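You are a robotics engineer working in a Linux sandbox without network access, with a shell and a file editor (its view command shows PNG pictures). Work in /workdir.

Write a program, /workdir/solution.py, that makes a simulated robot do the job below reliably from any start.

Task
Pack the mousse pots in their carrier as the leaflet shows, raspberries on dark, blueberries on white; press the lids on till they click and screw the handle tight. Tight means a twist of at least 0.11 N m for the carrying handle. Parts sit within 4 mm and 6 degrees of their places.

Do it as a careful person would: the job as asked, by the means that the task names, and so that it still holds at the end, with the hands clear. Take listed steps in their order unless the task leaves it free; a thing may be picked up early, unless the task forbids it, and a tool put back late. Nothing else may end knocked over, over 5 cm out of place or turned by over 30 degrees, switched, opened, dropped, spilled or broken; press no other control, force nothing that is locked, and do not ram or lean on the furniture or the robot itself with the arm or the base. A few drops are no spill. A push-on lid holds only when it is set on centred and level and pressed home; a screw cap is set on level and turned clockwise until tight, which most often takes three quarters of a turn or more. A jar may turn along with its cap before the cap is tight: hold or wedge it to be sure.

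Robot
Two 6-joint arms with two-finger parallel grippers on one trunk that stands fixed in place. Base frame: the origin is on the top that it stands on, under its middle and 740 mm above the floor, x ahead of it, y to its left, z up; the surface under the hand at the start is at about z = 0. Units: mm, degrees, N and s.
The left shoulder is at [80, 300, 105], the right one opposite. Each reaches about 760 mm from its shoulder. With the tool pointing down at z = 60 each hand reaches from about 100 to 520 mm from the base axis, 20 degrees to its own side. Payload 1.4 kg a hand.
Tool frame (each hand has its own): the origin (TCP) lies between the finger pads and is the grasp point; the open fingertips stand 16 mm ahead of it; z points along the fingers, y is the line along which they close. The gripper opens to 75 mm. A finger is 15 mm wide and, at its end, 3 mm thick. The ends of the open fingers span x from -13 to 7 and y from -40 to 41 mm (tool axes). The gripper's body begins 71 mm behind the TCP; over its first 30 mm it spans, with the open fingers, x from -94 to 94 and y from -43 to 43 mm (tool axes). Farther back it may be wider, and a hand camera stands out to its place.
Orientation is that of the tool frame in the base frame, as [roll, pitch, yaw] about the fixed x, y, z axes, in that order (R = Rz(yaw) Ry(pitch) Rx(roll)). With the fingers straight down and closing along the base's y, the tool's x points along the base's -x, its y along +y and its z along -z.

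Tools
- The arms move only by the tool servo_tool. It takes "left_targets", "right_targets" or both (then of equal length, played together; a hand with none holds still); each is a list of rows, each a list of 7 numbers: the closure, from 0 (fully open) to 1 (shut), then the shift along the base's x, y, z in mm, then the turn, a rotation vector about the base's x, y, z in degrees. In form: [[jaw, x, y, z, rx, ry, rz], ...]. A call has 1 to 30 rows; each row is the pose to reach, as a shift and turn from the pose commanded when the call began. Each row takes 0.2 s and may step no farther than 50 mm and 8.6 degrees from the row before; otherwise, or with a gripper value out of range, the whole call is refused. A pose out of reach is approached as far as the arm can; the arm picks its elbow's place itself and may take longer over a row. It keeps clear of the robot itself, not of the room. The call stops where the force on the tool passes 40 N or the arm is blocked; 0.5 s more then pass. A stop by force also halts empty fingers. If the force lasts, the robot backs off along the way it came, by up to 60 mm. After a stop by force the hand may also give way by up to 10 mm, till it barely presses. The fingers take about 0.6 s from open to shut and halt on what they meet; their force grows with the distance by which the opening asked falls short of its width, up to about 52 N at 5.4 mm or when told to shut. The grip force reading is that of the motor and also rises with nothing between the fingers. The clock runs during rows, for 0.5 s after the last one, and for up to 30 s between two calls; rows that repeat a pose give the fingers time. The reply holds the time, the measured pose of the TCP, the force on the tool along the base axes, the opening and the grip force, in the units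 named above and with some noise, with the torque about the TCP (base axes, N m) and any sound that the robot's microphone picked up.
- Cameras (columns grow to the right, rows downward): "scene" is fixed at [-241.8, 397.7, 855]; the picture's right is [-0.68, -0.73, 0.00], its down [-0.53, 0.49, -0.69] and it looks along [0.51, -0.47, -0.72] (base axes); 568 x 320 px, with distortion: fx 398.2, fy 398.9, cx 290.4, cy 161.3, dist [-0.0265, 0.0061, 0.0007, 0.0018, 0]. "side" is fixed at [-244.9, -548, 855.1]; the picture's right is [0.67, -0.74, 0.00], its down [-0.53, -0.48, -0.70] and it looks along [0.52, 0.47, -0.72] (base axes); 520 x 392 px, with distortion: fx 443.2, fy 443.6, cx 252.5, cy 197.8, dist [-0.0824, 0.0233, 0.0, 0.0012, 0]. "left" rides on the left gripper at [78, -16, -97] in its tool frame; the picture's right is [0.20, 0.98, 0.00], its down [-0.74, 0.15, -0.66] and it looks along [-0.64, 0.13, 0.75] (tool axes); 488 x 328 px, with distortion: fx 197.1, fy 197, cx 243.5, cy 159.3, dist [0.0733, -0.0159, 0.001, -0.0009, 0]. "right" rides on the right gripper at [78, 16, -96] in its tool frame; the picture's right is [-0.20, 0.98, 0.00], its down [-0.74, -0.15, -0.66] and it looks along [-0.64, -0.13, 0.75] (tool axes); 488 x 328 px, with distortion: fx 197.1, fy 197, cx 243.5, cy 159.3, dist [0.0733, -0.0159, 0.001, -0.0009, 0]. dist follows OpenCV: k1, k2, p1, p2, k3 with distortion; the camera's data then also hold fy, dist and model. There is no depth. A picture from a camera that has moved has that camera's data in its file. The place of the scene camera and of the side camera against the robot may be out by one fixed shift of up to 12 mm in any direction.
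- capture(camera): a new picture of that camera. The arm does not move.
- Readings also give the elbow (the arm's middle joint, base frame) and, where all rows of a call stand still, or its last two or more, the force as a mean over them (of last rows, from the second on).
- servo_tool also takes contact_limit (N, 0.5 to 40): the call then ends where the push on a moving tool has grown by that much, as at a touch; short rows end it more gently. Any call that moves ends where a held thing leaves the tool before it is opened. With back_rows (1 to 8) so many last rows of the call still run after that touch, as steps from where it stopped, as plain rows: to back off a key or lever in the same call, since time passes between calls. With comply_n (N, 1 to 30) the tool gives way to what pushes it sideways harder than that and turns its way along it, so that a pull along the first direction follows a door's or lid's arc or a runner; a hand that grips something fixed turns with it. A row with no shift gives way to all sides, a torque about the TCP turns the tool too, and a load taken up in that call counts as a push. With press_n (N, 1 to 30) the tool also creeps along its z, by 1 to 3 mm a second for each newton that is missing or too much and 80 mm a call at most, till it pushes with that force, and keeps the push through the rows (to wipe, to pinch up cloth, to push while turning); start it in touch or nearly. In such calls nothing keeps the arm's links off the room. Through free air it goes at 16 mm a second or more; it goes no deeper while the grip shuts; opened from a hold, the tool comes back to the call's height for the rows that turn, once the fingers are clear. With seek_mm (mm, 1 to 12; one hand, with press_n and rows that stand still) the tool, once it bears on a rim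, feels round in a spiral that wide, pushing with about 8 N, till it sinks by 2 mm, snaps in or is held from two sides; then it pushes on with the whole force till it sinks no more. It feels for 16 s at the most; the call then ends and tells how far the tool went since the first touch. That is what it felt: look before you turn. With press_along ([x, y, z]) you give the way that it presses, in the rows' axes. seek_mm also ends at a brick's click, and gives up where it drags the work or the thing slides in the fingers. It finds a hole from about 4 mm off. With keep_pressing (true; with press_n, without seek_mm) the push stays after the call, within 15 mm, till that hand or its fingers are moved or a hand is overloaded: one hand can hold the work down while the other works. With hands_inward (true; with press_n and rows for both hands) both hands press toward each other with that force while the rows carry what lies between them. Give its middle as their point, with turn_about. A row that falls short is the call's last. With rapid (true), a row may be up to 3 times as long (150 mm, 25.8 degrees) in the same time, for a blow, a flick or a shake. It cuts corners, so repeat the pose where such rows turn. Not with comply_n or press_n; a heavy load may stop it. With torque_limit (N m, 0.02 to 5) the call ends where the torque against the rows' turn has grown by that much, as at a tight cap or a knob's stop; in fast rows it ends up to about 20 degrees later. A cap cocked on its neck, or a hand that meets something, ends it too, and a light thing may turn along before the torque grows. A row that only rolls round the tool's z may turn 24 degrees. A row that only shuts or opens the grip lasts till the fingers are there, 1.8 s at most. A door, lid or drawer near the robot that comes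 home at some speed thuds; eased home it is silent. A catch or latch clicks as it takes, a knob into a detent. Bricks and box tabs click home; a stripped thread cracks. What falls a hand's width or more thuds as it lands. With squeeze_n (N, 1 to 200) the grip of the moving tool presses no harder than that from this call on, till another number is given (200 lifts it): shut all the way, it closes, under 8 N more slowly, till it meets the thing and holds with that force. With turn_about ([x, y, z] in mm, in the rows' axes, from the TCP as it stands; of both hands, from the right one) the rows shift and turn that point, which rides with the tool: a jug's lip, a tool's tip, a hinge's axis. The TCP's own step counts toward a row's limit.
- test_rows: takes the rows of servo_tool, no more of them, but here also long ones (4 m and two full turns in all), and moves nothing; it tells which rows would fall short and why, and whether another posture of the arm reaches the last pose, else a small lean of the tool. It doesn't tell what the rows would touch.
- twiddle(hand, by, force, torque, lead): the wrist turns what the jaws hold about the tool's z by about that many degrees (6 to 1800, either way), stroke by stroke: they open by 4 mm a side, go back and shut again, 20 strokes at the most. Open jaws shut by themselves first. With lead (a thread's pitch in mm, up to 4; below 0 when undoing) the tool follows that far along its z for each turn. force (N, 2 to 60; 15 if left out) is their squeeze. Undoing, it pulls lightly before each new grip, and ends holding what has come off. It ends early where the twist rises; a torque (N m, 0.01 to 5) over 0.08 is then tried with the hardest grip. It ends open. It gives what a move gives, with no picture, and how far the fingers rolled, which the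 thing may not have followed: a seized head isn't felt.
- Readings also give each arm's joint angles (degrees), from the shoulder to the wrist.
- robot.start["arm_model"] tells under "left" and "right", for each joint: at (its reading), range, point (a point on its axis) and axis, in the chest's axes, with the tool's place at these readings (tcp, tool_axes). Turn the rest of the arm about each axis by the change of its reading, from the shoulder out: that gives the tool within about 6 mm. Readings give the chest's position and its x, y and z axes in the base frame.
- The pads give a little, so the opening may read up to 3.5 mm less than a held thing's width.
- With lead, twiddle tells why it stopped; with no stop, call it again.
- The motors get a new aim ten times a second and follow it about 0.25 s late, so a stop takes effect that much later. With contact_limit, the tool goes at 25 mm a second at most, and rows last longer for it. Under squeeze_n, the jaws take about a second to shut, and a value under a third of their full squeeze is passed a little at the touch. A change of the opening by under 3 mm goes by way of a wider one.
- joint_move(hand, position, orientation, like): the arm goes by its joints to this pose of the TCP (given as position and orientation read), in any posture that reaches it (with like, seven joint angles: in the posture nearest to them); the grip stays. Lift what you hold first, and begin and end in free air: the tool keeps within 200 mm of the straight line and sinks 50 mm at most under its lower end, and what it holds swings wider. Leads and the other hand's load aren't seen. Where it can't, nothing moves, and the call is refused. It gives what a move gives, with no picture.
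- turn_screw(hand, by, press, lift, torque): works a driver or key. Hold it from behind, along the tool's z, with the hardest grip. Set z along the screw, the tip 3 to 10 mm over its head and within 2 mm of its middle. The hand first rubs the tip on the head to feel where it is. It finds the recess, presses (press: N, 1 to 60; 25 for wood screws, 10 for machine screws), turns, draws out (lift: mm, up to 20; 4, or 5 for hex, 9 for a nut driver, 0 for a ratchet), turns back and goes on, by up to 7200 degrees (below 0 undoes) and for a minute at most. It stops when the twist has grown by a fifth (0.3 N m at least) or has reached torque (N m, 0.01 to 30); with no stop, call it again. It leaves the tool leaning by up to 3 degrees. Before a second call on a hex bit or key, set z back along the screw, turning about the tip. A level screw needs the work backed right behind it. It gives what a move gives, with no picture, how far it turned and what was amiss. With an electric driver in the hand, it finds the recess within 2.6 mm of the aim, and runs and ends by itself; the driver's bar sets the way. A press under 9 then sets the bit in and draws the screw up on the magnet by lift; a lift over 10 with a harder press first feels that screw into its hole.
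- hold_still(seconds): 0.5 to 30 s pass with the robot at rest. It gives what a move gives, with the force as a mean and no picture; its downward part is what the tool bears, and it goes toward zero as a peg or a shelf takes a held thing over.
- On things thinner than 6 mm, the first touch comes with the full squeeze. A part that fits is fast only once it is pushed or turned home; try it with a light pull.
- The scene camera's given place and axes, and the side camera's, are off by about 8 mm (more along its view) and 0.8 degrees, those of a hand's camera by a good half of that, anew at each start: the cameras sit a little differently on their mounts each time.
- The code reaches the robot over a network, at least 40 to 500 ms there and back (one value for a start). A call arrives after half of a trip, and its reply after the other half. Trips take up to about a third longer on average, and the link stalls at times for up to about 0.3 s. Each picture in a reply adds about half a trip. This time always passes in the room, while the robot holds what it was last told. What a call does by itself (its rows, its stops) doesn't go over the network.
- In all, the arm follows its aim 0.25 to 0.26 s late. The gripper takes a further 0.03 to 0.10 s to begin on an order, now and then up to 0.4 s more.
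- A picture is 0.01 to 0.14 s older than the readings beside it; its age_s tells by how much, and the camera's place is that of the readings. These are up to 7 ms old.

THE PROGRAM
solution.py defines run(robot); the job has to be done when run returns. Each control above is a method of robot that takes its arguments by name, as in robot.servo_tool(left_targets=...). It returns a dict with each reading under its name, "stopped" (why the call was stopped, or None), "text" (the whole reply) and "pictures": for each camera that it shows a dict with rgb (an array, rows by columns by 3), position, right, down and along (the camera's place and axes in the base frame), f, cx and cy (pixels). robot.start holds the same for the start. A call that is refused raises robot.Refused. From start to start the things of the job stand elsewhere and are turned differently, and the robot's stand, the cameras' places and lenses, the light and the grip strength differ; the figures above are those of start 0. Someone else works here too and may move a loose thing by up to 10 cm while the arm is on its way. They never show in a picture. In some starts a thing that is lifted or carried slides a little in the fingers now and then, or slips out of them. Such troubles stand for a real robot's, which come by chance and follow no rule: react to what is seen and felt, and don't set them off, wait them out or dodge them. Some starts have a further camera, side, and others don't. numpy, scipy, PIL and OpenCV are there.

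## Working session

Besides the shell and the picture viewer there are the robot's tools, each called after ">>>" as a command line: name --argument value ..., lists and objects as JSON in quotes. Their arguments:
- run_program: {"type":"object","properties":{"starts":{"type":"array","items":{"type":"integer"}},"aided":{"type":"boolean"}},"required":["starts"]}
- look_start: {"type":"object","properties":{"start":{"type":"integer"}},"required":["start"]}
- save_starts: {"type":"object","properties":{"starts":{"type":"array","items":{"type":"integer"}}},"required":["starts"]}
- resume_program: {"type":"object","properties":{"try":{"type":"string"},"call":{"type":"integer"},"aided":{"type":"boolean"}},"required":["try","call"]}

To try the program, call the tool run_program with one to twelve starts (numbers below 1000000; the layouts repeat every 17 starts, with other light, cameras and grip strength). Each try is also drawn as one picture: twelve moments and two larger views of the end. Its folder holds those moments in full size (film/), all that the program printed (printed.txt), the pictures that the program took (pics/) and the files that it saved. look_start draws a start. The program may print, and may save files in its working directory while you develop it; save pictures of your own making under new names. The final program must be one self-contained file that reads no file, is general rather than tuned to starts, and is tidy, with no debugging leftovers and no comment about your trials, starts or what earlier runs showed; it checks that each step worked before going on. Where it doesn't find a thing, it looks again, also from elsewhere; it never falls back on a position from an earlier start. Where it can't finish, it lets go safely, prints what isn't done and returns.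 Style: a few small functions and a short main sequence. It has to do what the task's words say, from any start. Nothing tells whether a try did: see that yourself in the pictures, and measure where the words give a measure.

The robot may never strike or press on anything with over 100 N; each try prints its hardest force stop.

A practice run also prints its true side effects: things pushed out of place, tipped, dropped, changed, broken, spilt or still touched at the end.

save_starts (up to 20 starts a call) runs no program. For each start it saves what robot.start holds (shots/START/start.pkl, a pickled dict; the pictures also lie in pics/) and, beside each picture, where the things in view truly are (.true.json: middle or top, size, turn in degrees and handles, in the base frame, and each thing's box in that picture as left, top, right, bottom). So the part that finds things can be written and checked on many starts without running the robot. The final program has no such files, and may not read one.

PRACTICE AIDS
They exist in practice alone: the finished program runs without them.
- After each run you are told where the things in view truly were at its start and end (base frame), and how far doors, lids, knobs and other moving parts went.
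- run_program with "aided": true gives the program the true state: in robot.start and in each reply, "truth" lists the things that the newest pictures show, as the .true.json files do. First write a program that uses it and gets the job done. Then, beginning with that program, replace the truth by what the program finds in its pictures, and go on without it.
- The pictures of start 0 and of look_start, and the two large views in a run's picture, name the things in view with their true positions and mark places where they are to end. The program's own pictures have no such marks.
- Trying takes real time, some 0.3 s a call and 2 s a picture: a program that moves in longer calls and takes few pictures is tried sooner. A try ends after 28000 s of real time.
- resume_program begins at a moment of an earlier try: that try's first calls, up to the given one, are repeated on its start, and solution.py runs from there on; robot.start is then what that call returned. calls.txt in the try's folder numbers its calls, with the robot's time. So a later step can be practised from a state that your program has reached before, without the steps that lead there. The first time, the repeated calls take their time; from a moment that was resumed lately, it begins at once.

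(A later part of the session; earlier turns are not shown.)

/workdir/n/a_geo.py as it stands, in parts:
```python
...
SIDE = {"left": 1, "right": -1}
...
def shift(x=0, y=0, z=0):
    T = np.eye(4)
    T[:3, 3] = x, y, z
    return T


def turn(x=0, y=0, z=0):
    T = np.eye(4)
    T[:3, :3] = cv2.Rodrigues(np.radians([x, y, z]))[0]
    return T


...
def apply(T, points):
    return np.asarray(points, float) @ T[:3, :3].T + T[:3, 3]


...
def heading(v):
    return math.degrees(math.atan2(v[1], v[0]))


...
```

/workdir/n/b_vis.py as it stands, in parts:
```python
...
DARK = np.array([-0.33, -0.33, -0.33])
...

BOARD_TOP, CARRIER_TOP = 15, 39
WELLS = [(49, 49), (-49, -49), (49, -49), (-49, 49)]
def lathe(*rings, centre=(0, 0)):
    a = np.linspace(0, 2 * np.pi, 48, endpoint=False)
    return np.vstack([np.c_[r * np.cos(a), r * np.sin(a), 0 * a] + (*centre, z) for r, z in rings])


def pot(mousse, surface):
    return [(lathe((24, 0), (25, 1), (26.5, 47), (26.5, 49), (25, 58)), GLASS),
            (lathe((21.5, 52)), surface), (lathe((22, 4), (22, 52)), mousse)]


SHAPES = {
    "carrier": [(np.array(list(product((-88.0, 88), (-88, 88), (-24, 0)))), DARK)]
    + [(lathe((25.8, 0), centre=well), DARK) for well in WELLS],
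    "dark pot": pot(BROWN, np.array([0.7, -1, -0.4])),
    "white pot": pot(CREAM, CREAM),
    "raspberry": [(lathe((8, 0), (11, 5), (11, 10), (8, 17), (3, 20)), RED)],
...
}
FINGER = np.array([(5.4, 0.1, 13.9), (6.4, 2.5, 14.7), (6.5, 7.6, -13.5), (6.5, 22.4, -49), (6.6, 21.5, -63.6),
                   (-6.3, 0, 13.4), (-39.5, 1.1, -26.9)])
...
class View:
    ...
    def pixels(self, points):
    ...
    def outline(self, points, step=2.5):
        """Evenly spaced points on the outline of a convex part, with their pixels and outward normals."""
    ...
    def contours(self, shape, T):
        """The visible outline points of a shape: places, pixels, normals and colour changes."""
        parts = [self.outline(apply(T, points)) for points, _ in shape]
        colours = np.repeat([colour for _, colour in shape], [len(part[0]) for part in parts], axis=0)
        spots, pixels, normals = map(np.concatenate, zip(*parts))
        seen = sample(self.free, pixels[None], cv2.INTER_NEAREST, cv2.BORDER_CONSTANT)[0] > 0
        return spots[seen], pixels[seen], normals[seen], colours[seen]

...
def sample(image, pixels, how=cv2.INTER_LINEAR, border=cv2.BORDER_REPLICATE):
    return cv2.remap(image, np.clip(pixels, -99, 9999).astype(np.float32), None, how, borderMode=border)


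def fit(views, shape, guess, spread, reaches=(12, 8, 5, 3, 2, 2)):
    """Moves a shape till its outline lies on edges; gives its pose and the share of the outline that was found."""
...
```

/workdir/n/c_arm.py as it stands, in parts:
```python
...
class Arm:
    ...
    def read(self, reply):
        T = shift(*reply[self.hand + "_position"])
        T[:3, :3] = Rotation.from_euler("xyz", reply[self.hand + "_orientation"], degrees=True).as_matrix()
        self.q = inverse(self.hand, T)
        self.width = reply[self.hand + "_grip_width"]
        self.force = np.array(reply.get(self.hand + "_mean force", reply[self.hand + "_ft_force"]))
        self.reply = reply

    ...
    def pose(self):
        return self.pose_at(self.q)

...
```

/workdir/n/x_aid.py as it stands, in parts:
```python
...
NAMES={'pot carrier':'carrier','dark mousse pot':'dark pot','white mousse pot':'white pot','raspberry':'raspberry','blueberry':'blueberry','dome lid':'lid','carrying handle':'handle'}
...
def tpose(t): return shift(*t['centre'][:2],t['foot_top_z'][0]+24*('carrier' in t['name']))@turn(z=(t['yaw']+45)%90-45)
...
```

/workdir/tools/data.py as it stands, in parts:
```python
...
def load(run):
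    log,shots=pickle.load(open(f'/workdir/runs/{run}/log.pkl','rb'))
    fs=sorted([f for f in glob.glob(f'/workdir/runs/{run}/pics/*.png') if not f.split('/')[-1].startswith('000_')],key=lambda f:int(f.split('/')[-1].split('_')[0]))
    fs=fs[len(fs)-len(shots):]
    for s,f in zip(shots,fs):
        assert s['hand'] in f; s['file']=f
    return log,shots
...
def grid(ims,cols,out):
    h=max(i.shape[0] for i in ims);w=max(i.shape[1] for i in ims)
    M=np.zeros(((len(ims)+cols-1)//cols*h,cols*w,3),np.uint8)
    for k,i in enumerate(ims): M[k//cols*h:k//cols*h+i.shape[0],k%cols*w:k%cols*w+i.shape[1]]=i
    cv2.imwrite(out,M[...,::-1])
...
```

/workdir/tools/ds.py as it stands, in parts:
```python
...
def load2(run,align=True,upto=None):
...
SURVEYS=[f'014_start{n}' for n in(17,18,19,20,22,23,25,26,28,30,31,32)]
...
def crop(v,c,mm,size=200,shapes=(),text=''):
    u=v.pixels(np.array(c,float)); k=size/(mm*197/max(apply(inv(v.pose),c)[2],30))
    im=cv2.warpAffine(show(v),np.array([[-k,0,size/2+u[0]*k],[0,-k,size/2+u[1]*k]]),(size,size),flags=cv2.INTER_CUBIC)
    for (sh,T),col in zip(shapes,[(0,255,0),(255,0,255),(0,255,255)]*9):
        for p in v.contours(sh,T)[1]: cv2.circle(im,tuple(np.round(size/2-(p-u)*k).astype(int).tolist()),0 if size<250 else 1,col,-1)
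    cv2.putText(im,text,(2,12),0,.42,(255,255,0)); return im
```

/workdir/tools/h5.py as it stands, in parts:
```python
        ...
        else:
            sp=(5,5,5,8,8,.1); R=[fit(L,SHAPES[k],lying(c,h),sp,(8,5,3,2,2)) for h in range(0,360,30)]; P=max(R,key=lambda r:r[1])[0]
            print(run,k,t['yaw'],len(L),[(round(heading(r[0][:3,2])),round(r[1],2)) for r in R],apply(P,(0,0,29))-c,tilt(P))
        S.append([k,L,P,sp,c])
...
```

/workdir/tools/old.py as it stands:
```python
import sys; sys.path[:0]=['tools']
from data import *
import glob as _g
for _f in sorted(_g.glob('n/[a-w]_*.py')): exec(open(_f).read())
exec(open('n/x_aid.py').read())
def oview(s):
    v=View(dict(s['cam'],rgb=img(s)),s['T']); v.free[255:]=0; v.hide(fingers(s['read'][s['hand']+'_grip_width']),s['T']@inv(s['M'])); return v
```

View /workdir/v/a.png

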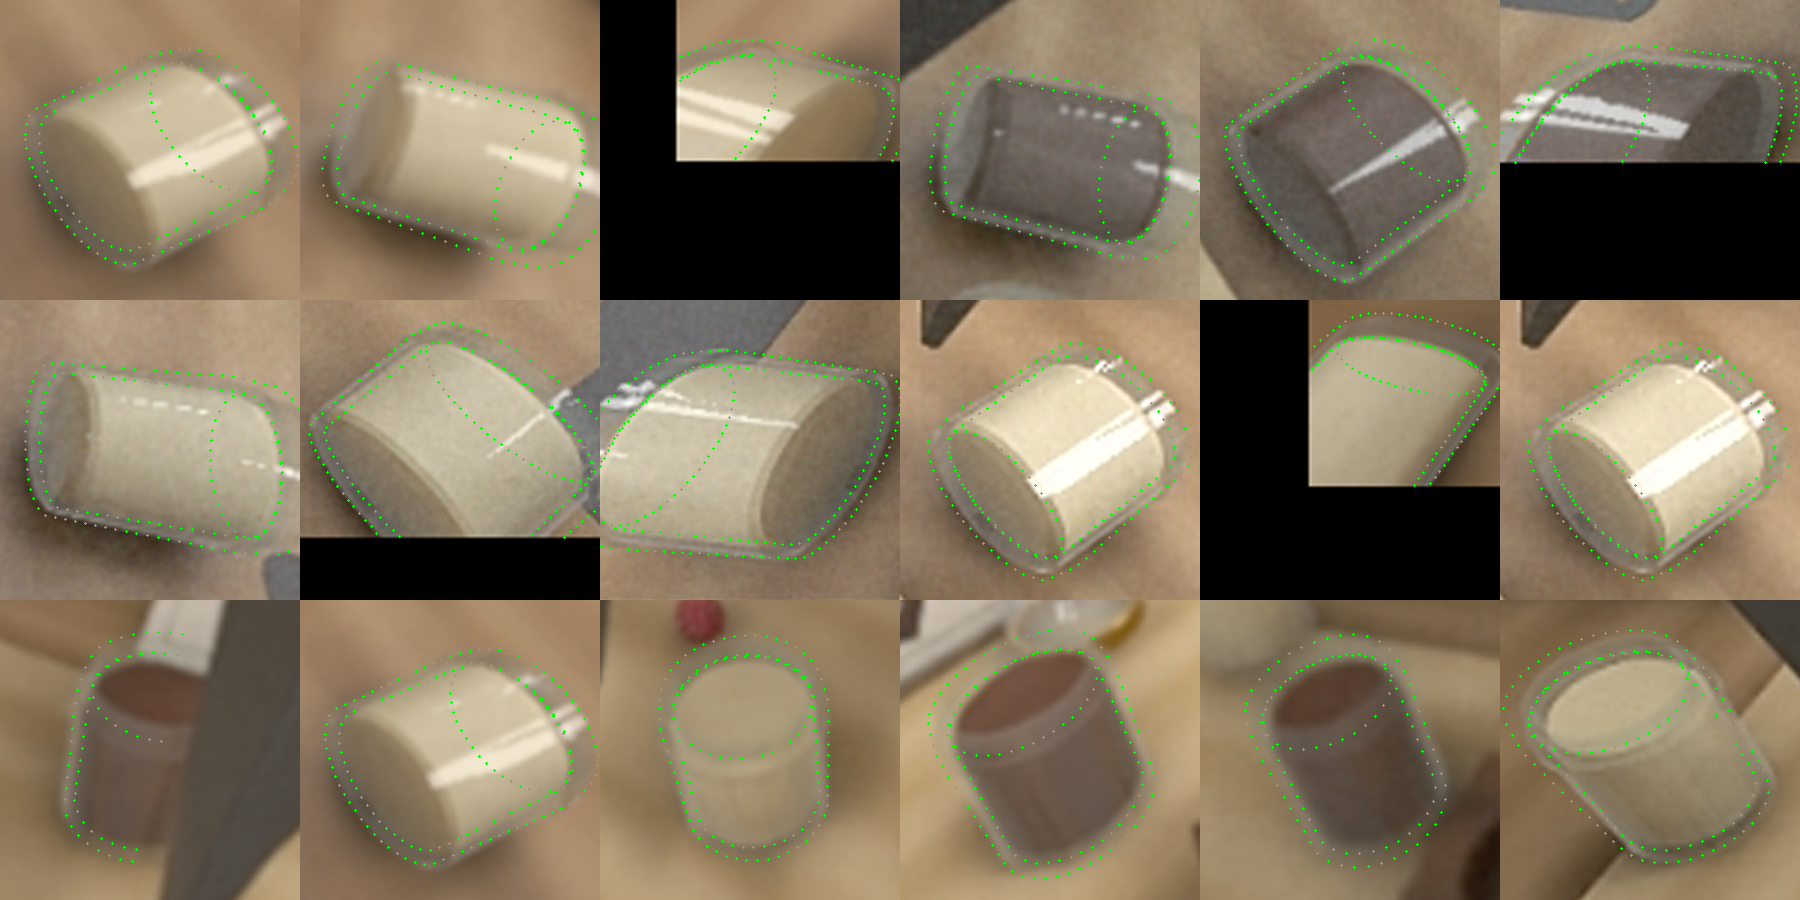

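```bash
cd /workdir && cat > tools/h6.py <<'E'
from ds import *
import sys
np.set_printoptions(precision=2)
def lying(c,h,t=88): return shift(*c)@turn(z=h)@turn(y=t)@shift(z=-29)
grp=sys.argv[1]; S=[]
for run in SURVEYS:
    V,arms,d=load2(run)
    for t in d['all']:
        k=NAMES.get(t['name'])
        if not k or grp not in k or 2<t['tilt']<80: continue
        c=np.array(t['centre']); L=[v for v in V[2:] if sample(v.free,v.pixels(c[None,None]),0,0)[0,0] and norm(v.pose[:3,3]-c)<330]
        if len(L)<2: continue
        L=sorted(L,key=lambda v:norm(v.pose[:3,3]-c))[:4]
        for v in L: v.log=np.log(v.rgb+.02)
        if t['tilt']<3: S.append([k,L,tpose(t),(3,3,.01,.01,.01,.01),1])
        elif grp=='pot': S.append([k,L,lying(c,180),(.1,3,3,8,.1,.1),5])
M={'pot':(lambda p:[lathe((p[0],0),(p[1],p[2]),(p[3],58)),lathe((p[4],p[5])),lathe((p[6],p[7]),(p[8],p[9]),(p[10],p[11]))],[24,26.5,48,23.5,21.5,57,21.5,4,22.5,46,21,50]),
   'lid':(lambda p:[lathe((p[0],0),(p[1],p[2])),lathe((p[3],p[4]),(p[5],p[6]),(p[7],p[8]),(p[9],32))],[27,27,8,25.5,8,25.5,18,23,27,18]),
   'handle':(lambda p:[lathe((p[0],0),(p[1],p[2])),lathe((p[3],14),(p[3],88)),lathe((p[4],p[5]),(p[6],p[7]),(p[8],p[9]),(p[10],114))],[12,12,14,5,12,90,18,95,18,109,12]),
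   'raspberry':(lambda p:[lathe((p[0],0),(p[1],3),(p[2],7),(p[3],12),(p[4],17),(p[5],20))],[8,10,11,10,8,3]),
   'blueberry':(lambda p:[lathe((p[0],0),(p[1],3),(p[2],8),(p[3],13),(p[4],17))],[5,9,10.5,9,4])}
mk,p=M[grp]; p=np.array(p,float); kinds=sorted({s[0] for s in S}); COL={k:[c for _,c in SHAPES[k]] for k in kinds}; print(len(S))
def resp(v,pts,P,off=0):
    _,u,n=v.outline(apply(P,pts)); ok=sample(v.free,u[None],0,0)[0]>0; u=u+off
    return (sample(v.log,(u-n)[None])-sample(v.log,(u+n)[None]))[0][ok]
def energy(p,j):
    pts=mk(p)[j]; return sum(w*np.tanh(np.r_[resp(v,pts,P)@COL[k][j],0]/.3).mean() for k,L,P,sp,w,*_ in S for v in L)
for s in S: s.append(s[2])
for it in range(4):
    for s in S: s[2],f=fit(s[1],list(zip(mk(p),COL[s[0]])),s[5],s[3],(4,3,2,2))
    for k in kinds:
        N=np.vstack([resp(v,mk(p)[0],P,np.random.randn(2)*12) for kk,L,P,*_ in S if kk==k for v in L]); N=N[norm(N,axis=1)<np.percentile(norm(N,axis=1),90)]; C=np.cov(N.T)+.012**2*np.eye(3)
        for j,pts in enumerate(mk(p)):
            R=np.vstack([resp(v,pts,P) for kk,L,P,*_ in S if kk==k for v in L]); c=np.linalg.solve(C,R.mean(0)); c*=.2/np.percentile(R@c,65); COL[k][j]=c
            if it==3: print(k,j,'mean',R.mean(0),'col',c,'noise',np.sqrt(c@C@c).round(3),np.percentile(R@c,[10,25,50,75,90]))
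    for i in range(len(p)):
        e=np.eye(len(p))[i]*.4; j=[j for j in range(len(mk(p))) if not np.allclose(mk(p)[j],mk(p+e)[j])][0]
        E=[energy(p+a*e,j) for a in(-2,-1,0,1,2)]; p=p+e*(np.argmax(E)-2)
    print(p,flush=True)
print('xy err',np.std([(s[2]-s[5])[:2,3] for s in S if s[4]==1],0))
E
(python3 tools/h6.py pot > /tmp/p.txt; python3 tools/h6.py raspberry >> /tmp/p.txt) & for g in lid handle blueberry; do python3 tools/h6.py $g; done; wait; cat /tmp/p.txt
```

```text
25
[27.8 26.2  8.  25.9  8.  26.3 18.8 22.6 26.6 18.4]
[28.2 25.4  8.  25.9  8.  26.7 19.6 22.2 27.  18.4]
[27.8 25.   8.4 25.9  8.  26.7 20.  22.2 27.  18.4]
lid 0 mean [-0.06 -0.09 -0.16] col [-0.25  0.39 -1.21] noise 0.066 [-0.09  0.04  0.14  0.28  0.51]
lid 1 mean [0.06 0.13 0.28] col [-0.13 -0.14  0.84] noise 0.044 [0.03 0.08 0.14 0.28 0.51]
[27.8 25.   8.4 25.9  8.4 26.7 20.  22.2 27.  18.4]
xy err [1.05 0.83]
7
[ 12.8  12.8  14.8   5.   12.8  89.2  17.6  94.2  17.6 109.   11.2]
[ 12.8  12.8  14.8   5.   13.6  88.4  17.6  93.4  17.6 108.6  10.4]
[ 12.8  12.8  14.4   5.   13.6  88.4  17.6  93.   17.6 108.6   9.6]
handle 0 mean [-0.03 -0.1  -0.49] col [ 0.35  0.   -0.36] noise 0.052 [0.03 0.1  0.17 0.22 0.28]
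handle 1 mean [-0.07 -0.15 -0.5 ] col [ 0.39 -0.29 -0.26] noise 0.048 [-0.01  0.02  0.15  0.24  0.32]
handle 2 mean [-0.3  -0.37 -0.4 ] col [-0.23 -0.29  0.05] noise 0.031 [0.02 0.09 0.16 0.24 0.31]
[ 12.4  12.8  14.4   5.   14.   88.4  17.6  93.   17.6 108.6   9.2]
xy err [0.99 1.1 ]
15
[ 4.2  8.6 10.1  8.6  3.2]
[ 3.4  8.6 10.1  9.   2.4]
[ 2.6  8.6 10.1  9.   1.6]
blueberry 0 mean [-0.47 -0.36 -0.03] col [-0.28 -0.15  0.22] noise 0.02 [0.13 0.16 0.19 0.21 0.23]
[ 1.8  8.2 10.1  9.   0.8]
xy err [1.53 0.83]
34
[24.8 26.5 48.8 23.5 20.7 57.  21.5  4.4 22.5 45.2 21.  50. ]
[24.8 26.5 49.6 23.5 19.9 56.2 21.9  4.8 22.5 44.4 21.  50. ]
[24.8 26.5 50.4 23.5 19.1 55.4 21.9  4.8 22.5 44.  21.  50. ]
dark pot 0 mean [0.03 0.08 0.14] col [-0.9  -0.18  1.48] noise 0.056 [0.02 0.08 0.15 0.25 0.37]
dark pot 1 mean [-0.12 -0.2  -0.22] col [ 0.45 -0.86 -0.17] noise 0.034 [0.01 0.06 0.15 0.23 0.33]
dark pot 2 mean [-0.2  -0.26 -0.26] col [-0.06 -0.67  0.01] noise 0.033 [0.05 0.1  0.16 0.24 0.36]
white pot 0 mean [0.03 0.09 0.15] col [-0.9   0.22  1.23] noise 0.049 [0.01 0.06 0.14 0.25 0.39]
white pot 1 mean [0.1  0.09 0.09] col [ 1.53  0.62 -0.07] noise 0.079 [0.01 0.07 0.14 0.31 0.5 ]
white pot 2 mean [0.12 0.13 0.12] col [ 0.65  0.67 -0.07] noise 0.048 [-0.02  0.05  0.14  0.25  0.36]
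[24.8 26.5 50.8 23.5 18.7 54.6 21.9  5.2 22.5 43.2 21.  50. ]
xy err [1.17 1.06]
16
[ 7.2  9.6 10.2 10.   7.2  2.2]
[ 7.2  9.6 10.2 10.   7.2  1.4]
[ 7.6  9.6 10.2 10.   7.2  0.6]
raspberry 0 mean [-0.05 -0.36 -0.24] col [ 0.35 -0.42 -0.17] noise 0.03 [0.09 0.14 0.18 0.22 0.25]
[ 7.6  9.6 10.2 10.   7.2 -0.2]
xy err [0.91 0.68]
```

```bash
cd /workdir && python3 - <<'E'
import re
s=open('n/b_vis.py').read()
a=s.index('DARK = '); b=s.index('BOARD_TOP')
s=s[:a]+'''DARK = (-0.33, -0.33, -0.33)
GOLD = (0.35, -0.1, -0.35)
RIM = (-0.25, 0.4, -1.2)
GLASS = (-0.9, 0, 1.35)
DOME = (-0.25, -0.1, 0.95)
BROWN = (-0.05, -0.65, 0)
CREAM = (0.65, 0.65, 0)
RED = (0.35, -0.42, -0.17)
BLUE = (-0.28, -0.15, 0.22)

'''+s[b:]
a=s.index('def pot('); b=s.index('FINGER = ')
s=s[:a]+'''def pot(mousse, mouth):
    return [(lathe((24.8, 0), (26.5, 50), (23.5, 58)), GLASS),
            (lathe((21.9, 5), (22.5, 44), (21, 50)), mousse), (lathe((19.3, 55.3)), mouth)]


SHAPES = {
    "carrier": [(np.array(list(product((-88.0, 88), (-88, 88), (-24, 0)))), DARK)]
    + [(lathe((25.8, 0), centre=well), DARK) for well in WELLS],
    "dark pot": pot(BROWN, (0.45, -0.85, -0.15)),
    "white pot": pot(CREAM, (1.4, 0.5, -0.4)),
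    "raspberry": [(lathe((7.6, 0), (9.6, 3), (10.3, 7), (10, 12), (7.2, 17), (2, 20)), RED)],
    "blueberry": [(lathe((4, 0), (8.3, 3), (10.1, 8), (9, 13), (3, 16.7)), BLUE)],
    "lid": [(lathe((27.6, 0), (25.6, 8)), RIM), (lathe((25.9, 8), (26.5, 20), (22.2, 27), (18.4, 32)), DOME)],
    "handle": [(lathe((12.6, 0), (12.6, 14.4)), GOLD), (lathe((5, 14), (5, 88)), GOLD),
               (lathe((13.6, 88.4), (17.6, 93), (17.6, 108.6), (10, 114)), BROWN)],
}
'''+s[b:]
s=s.replace('''        parts = [self.outline(apply(T, points)) for points, _ in shape]
''','''        eye = apply(inv(T), self.pose[:3, 3])
        shape = [part for part in shape if np.ptp(part[0][:, 2]) or eye[2] > part[0][0, 2] + 0.3 * norm(eye)]
        parts = [self.outline(apply(T, points)) for points, _ in shape]
''')
open('n/b_vis.py','w').write(s)
E
sed -i 's/sp=(5,5,5,8,8,.1)/sp=(.3,5,5,8,.3,.1)/; s/range(0,360,30)/range(0,360,90)/; s/round(r\[1\],2)/float(round(r[1],2))/; s/<360\]/<(360 if t["tilt"]<3 else 620)]/' tools/h5.py; rm -f v/*.png; python3 tools/h5.py
```

```text
014_start17 white pot 85.0 9 [(-1, 0.18), (95, 0.06), (180, 0.25), (-87, 0.06)] [0.22 0.57 0.08] 87.89765693000524
014_start19 dark pot 104.0 7 [(2, 0.18), (92, 0.08), (-179, 0.18), (-94, 0.07)] [-0.52  1.71 -0.06] 88.08605495669502
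014_start25 white pot 92.0 4 [(0, 0.29), (88, 0.09), (179, 0.24), (-91, 0.1)] [-1.8  -0.71 -0.19] 88.06669555135753
014_start26 white pot -87.0 9 [(3, 0.16), (94, 0.06), (-178, 0.25), (-88, 0.06)] [-0.94 -0.15  0.19] 88.04421185359247
014_start31 white pot 92.0 7 [(1, 0.21), (91, 0.06), (180, 0.28), (-83, 0.05)] [-0.13  1.29  0.04] 88.01668423906006
```

View /workdir/v/a.png

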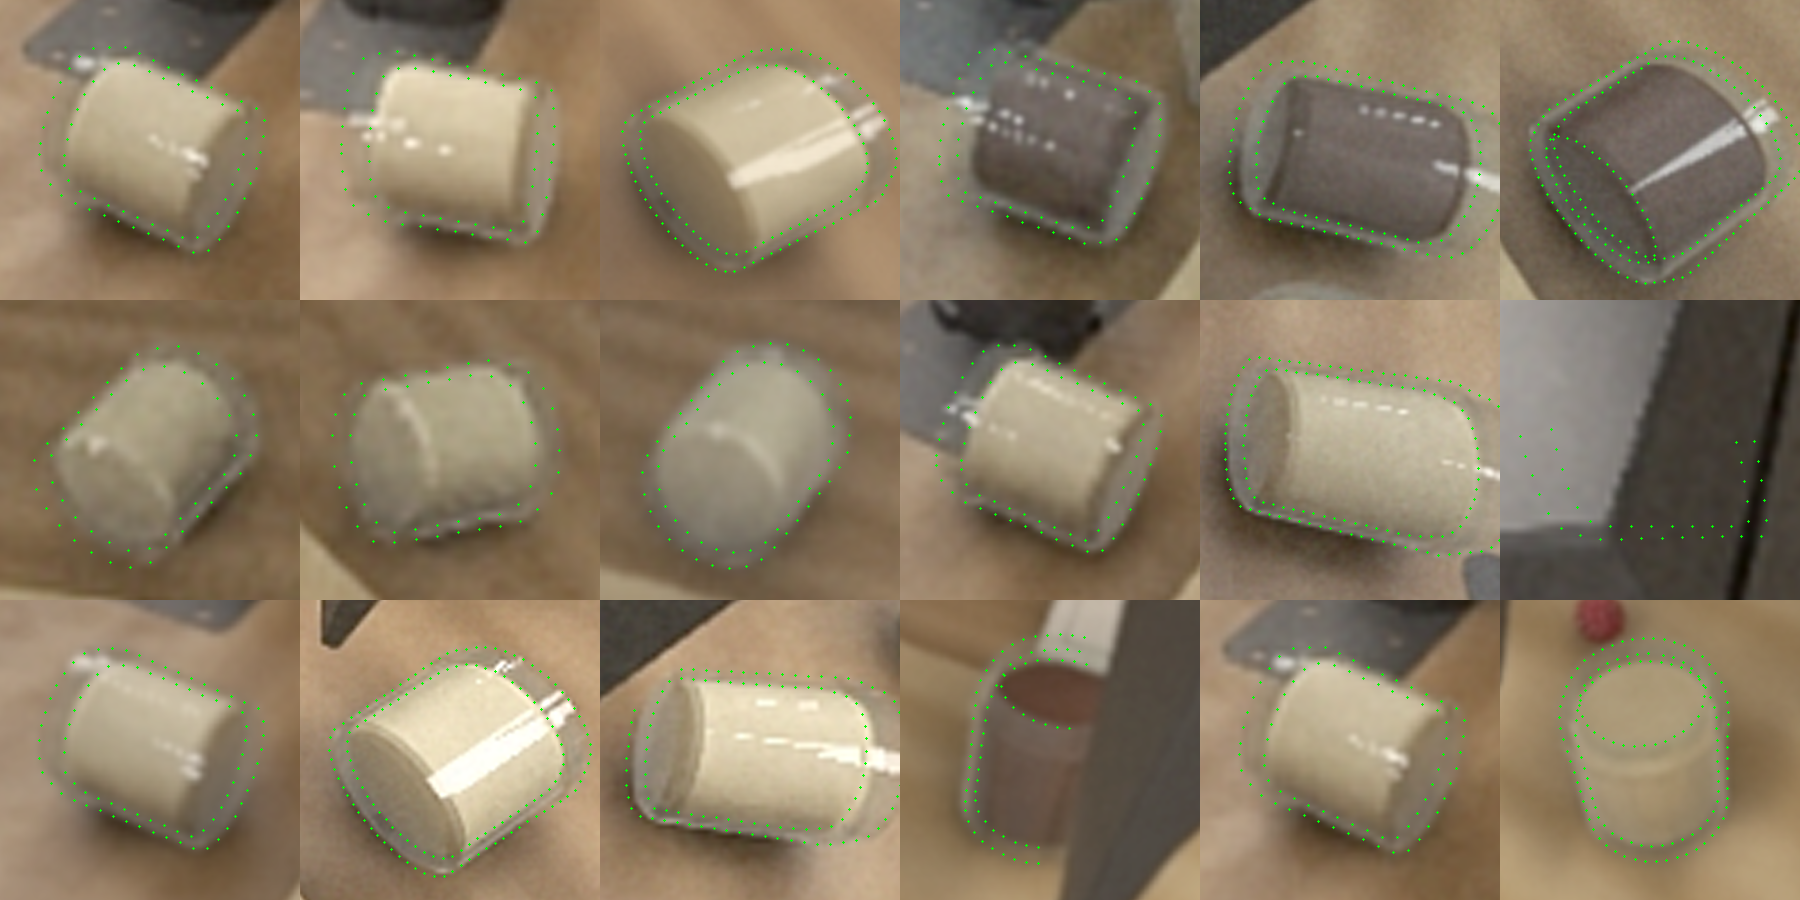

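```bash
cd /workdir && cat > tools/h7.py <<'E'
from ds import *
def lying(c,h,t=88): return shift(*c)@turn(z=h)@turn(y=t)@shift(z=-29)
D=pickle.load(open('v/cal.pkl','rb')); C=[]
for run,S in D.items():
    tags={(s['tag'][0],tuple(s['tag'][1])) for s in S if not isinstance(s['tag'],str) and 'mousse pot' in s['tag'][0] and s['tag'][1][2]<27}
    for n,c in tags: C.append((run,NAMES[n],np.array(c),[oview(s) for s in S if not isinstance(s['tag'],str) and tuple(s['tag'][1])==c]))
for run in SURVEYS:
    V,arms,d=load2(run)
    for t in d['all']:
        k=NAMES.get(t['name']); c=np.array(t['centre'])
        if k in('dark pot','white pot') and t['tilt']>80: C.append((run,k,c,sorted([v for v in V[2:] if sample(v.free,v.pixels(c[None,None]),0,0)[0,0]],key=lambda v:norm(v.pose[:3,3]-c))[:4]))
ims=[]
def energy(v,sh,T):
    _,u,n,col=v.contours(sh,T); L=np.log(v.rgb+.02)
    return np.tanh(((sample(L,(u-n)[None])-sample(L,(u+n)[None]))[0]*col).sum(1)/.1).mean() if len(u) else 0
for run,k,c,L in C:
    sh=SHAPES[k][:2]; sp=(.3,5,5,8,.3,.1)
    P,f=max((fit(L,sh,lying(c,h),sp,(8,5,3,2,2)) for h in range(0,360,30)),key=lambda r:r[1]); h=heading(P[:3,2])
    Q,g=fit(L,sh,lying(c,h+180),sp,(8,5,3,2,2))
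    print(run,k,len(L),round(h),'found %.2f %.2f'%(f,g),'E',np.array([energy(v,sh,P) for v in L]),np.array([energy(v,sh,Q) for v in L]),'single',np.array([fit([v],sh,P,sp,(4,3,2,2))[1]-fit([v],sh,Q,sp,(4,3,2,2))[1] for v in L]))
    if run[:3]!='014': ims+=[crop(v,c,100,300,[(sh,P)]) for v in (L*6)[:6]]
grid(ims,6,'v/a.png')
E
rm -f v/*.png; python3 tools/h7.py
```

```text
005_start2 dark pot 3 -179 found 0.25 0.15 E [0.66 0.78 0.71] [0.57 0.54 0.55] single [0.13 0.06 0.08]
005_start9 white pot 3 -178 found 0.31 0.22 E [0.79 0.81 0.91] [0.64 0.67 0.71] single [0.13 0.21 0.17]
005_start5 white pot 3 100 found 0.34 0.23 E [0.84 0.72 0.78] [0.67 0.59 0.58] single [0.15 0.14 0.1 ]
005_start8 white pot 3 1 found 0.24 0.15 E [0.71 0.6  0.47] [0.5  0.52 0.51] single [0.16 0.13 0.22]
014_start17 white pot 4 180 found 0.25 0.20 E [0.79 0.3  0.45 0.73] [0.72 0.28 0.48 0.46] single [0.11 0.12 0.08 0.07]
014_start19 dark pot 4 3 found 0.22 0.21 E [0.56 0.2  0.65 0.46] [ 0.85 -0.05  0.54  0.49] single [-0.1  -0.11 -0.08 -0.16]
014_start22 white pot 4 102 found 0.28 0.29 E [0.66 0.35 0.85 0.86] [0.57 0.37 0.92 0.91] single [ 0.   -0.   -0.01 -0.05]
014_start25 white pot 4 4 found 0.30 0.30 E [0.86 0.96 0.9  0.95] [0.84 0.97 0.84 0.92] single [-0.01  0.1   0.04 -0.03]
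014_start26 white pot 4 -178 found 0.22 0.19 E [0.64 0.95 0.66 0.57] [0.43 0.94 0.63 0.49] single [0.1  0.16 0.1  0.14]
014_start31 white pot 4 -180 found 0.28 0.23 E [0.8  0.97 0.79 0.58] [0.76 0.76 0.87 0.6 ] single [0.07 0.08 0.03 0.11]
```

View /workdir/v/a.png

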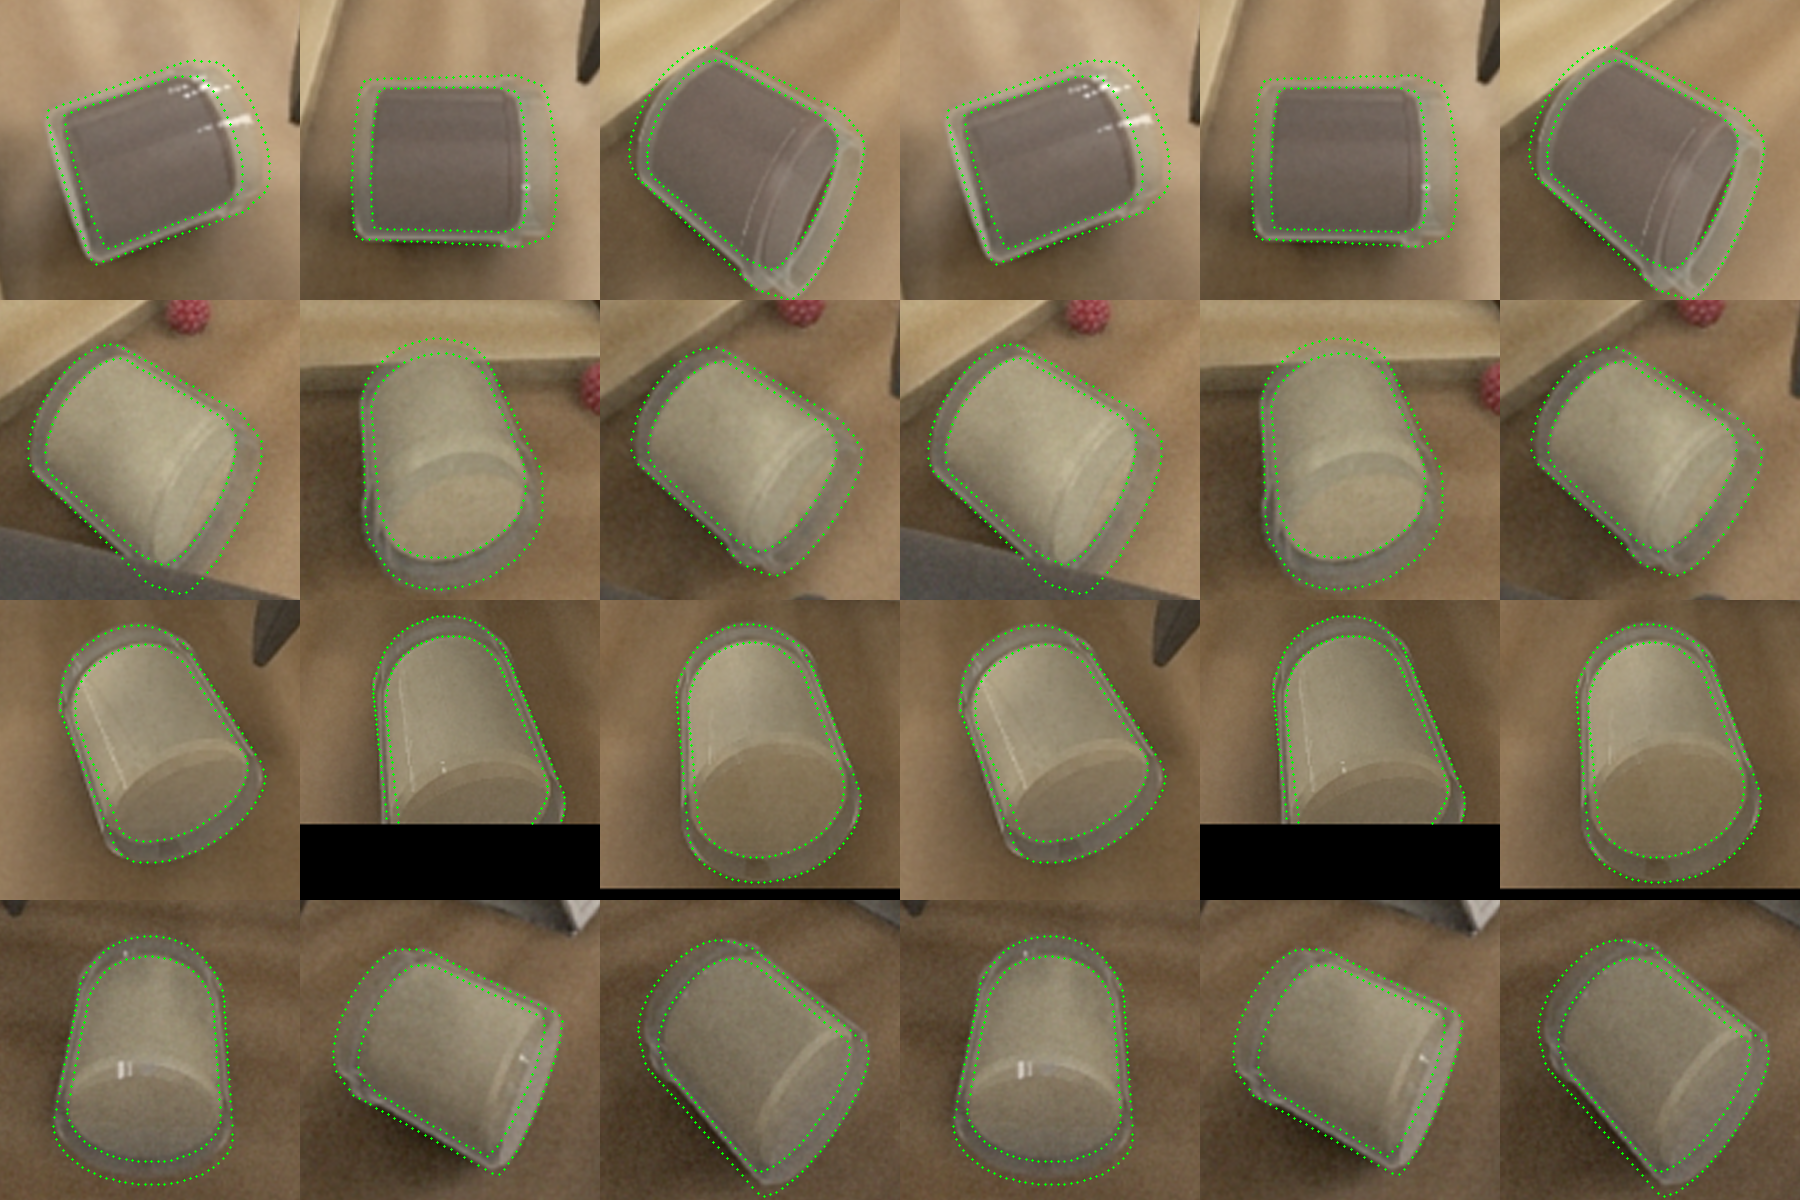

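```bash
cd /workdir && python3 - <<'E'
s=open('n/b_vis.py').read()
s=s.replace('''        eye = apply(inv(T), self.pose[:3, 3])
        shape = [part for part in shape if np.ptp(part[0][:, 2]) or eye[2] > part[0][0, 2] + 0.3 * norm(eye)]
''','')
a=s.index('def pot('); b=s.index('SHAPES = ')
s=s[:a]+'''def pot(mousse):
    return [(lathe((24.6, 0), (26.5, 50), (23.5, 58)), GLASS), (lathe((21.9, 5), (22.5, 44), (21, 50)), mousse)]


'''+s[b:]
s=s.replace('pot(BROWN, (0.45, -0.85, -0.15))','pot(BROWN)').replace('pot(CREAM, (1.4, 0.5, -0.4))','pot(CREAM)')
open('n/b_vis.py','w').write(s)
E
cat > tools/h8.py <<'E'
from ds import *
import sys
CELL=4; GRID=np.dstack(np.mgrid[60:660:CELL,-640:820:CELL]).astype(float)
HUES={'board':((0,0,0),(.025,.04,.25)),'table':((.07,.04,-.25),(.045,.06,.3)),'carrier':((.13,-.04,-.75),(.05,.06,.3)),'dark pot':((.03,-.17,-.66),(.05,.05,.3)),'white pot':((-.08,-.07,.12),(.03,.04,.3)),
'lid':((-.11,-.21,0),(.04,.05,.4)),'handle':((.24,1.1,-.5),(.12,.4,.5)),'raspberry':((.69,-.36,-.9),(.2,.12,.5)),'blueberry':((-.28,-.73,-.73),(.1,.15,.5)),'robot':((-.17,-.32,-1),(.05,.07,.5))}
MU,SD=np.array(list(HUES.values())).transpose(1,0,2).astype('f4')
def look(v,X):
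    u=v.pixels(X); a=sample(v.c,u); e=v.pose[:3,3]-X; d=norm(e,axis=-1)
    return a,sample(v.free,u,0,0)*(e[...,2]/d)**2*((X-v.pose[:3,3])@v.pose[:3,2]>0)
def prep(V):
    for v in V:
        L=np.log(cv2.GaussianBlur(v.rgb,(0,0),1.2)+.02); v.c=np.dstack([L[...,0]-L[...,1],L[...,1]-L[...,2],L[...,1]])
    for h in SIDE:
        X=np.dstack([GRID,GRID[...,0]*0+15])[40:110,130:225]; A=[look(v,X) for v in V if v.arm.hand==h]; P=np.vstack([a[w>.2] for a,w in A]); m=np.median(P[P[:,2]>np.median(P[:,2])],0)-(0,0,.1)
        for v in V:
            if v.arm.hand==h: v.c-=m.astype('f4')
def likeness(V,z):
    X=np.dstack([GRID,GRID[...,0]*0+z]); S=0; W=0.05
    for v in V:
        a,w=look(v,X); p=(1+(((a[:,:,None]-MU)/SD)**2).sum(-1)/6)**-4.5/SD.prod(1)**.5; S=S+p/p.sum(-1,keepdims=True)*w[...,None]; W=W+w[...,None]
    return S/W
PAL=np.array([(200,170,100),(140,100,50),(0,110,0),(130,0,160),(255,255,255),(0,220,220),(255,220,0),(255,0,0),(0,0,255),(70,70,70)])
if __name__=='__main__':
    ims=[]
    for run in SURVEYS:
        V,arms,d=load2(run); V=V[2:]; prep(V); M=likeness(V,25); ims.append(cv2.resize((M@PAL).astype('u1')[::-1,::-1],None,fx=1.7,fy=1.7))
    grid(ims,3,'v/a.png')
E
rm -f v/*.png; time python3 tools/h8.py
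```

```text
real	0m10.989s
user	0m10.950s
sys	0m0.228s
```

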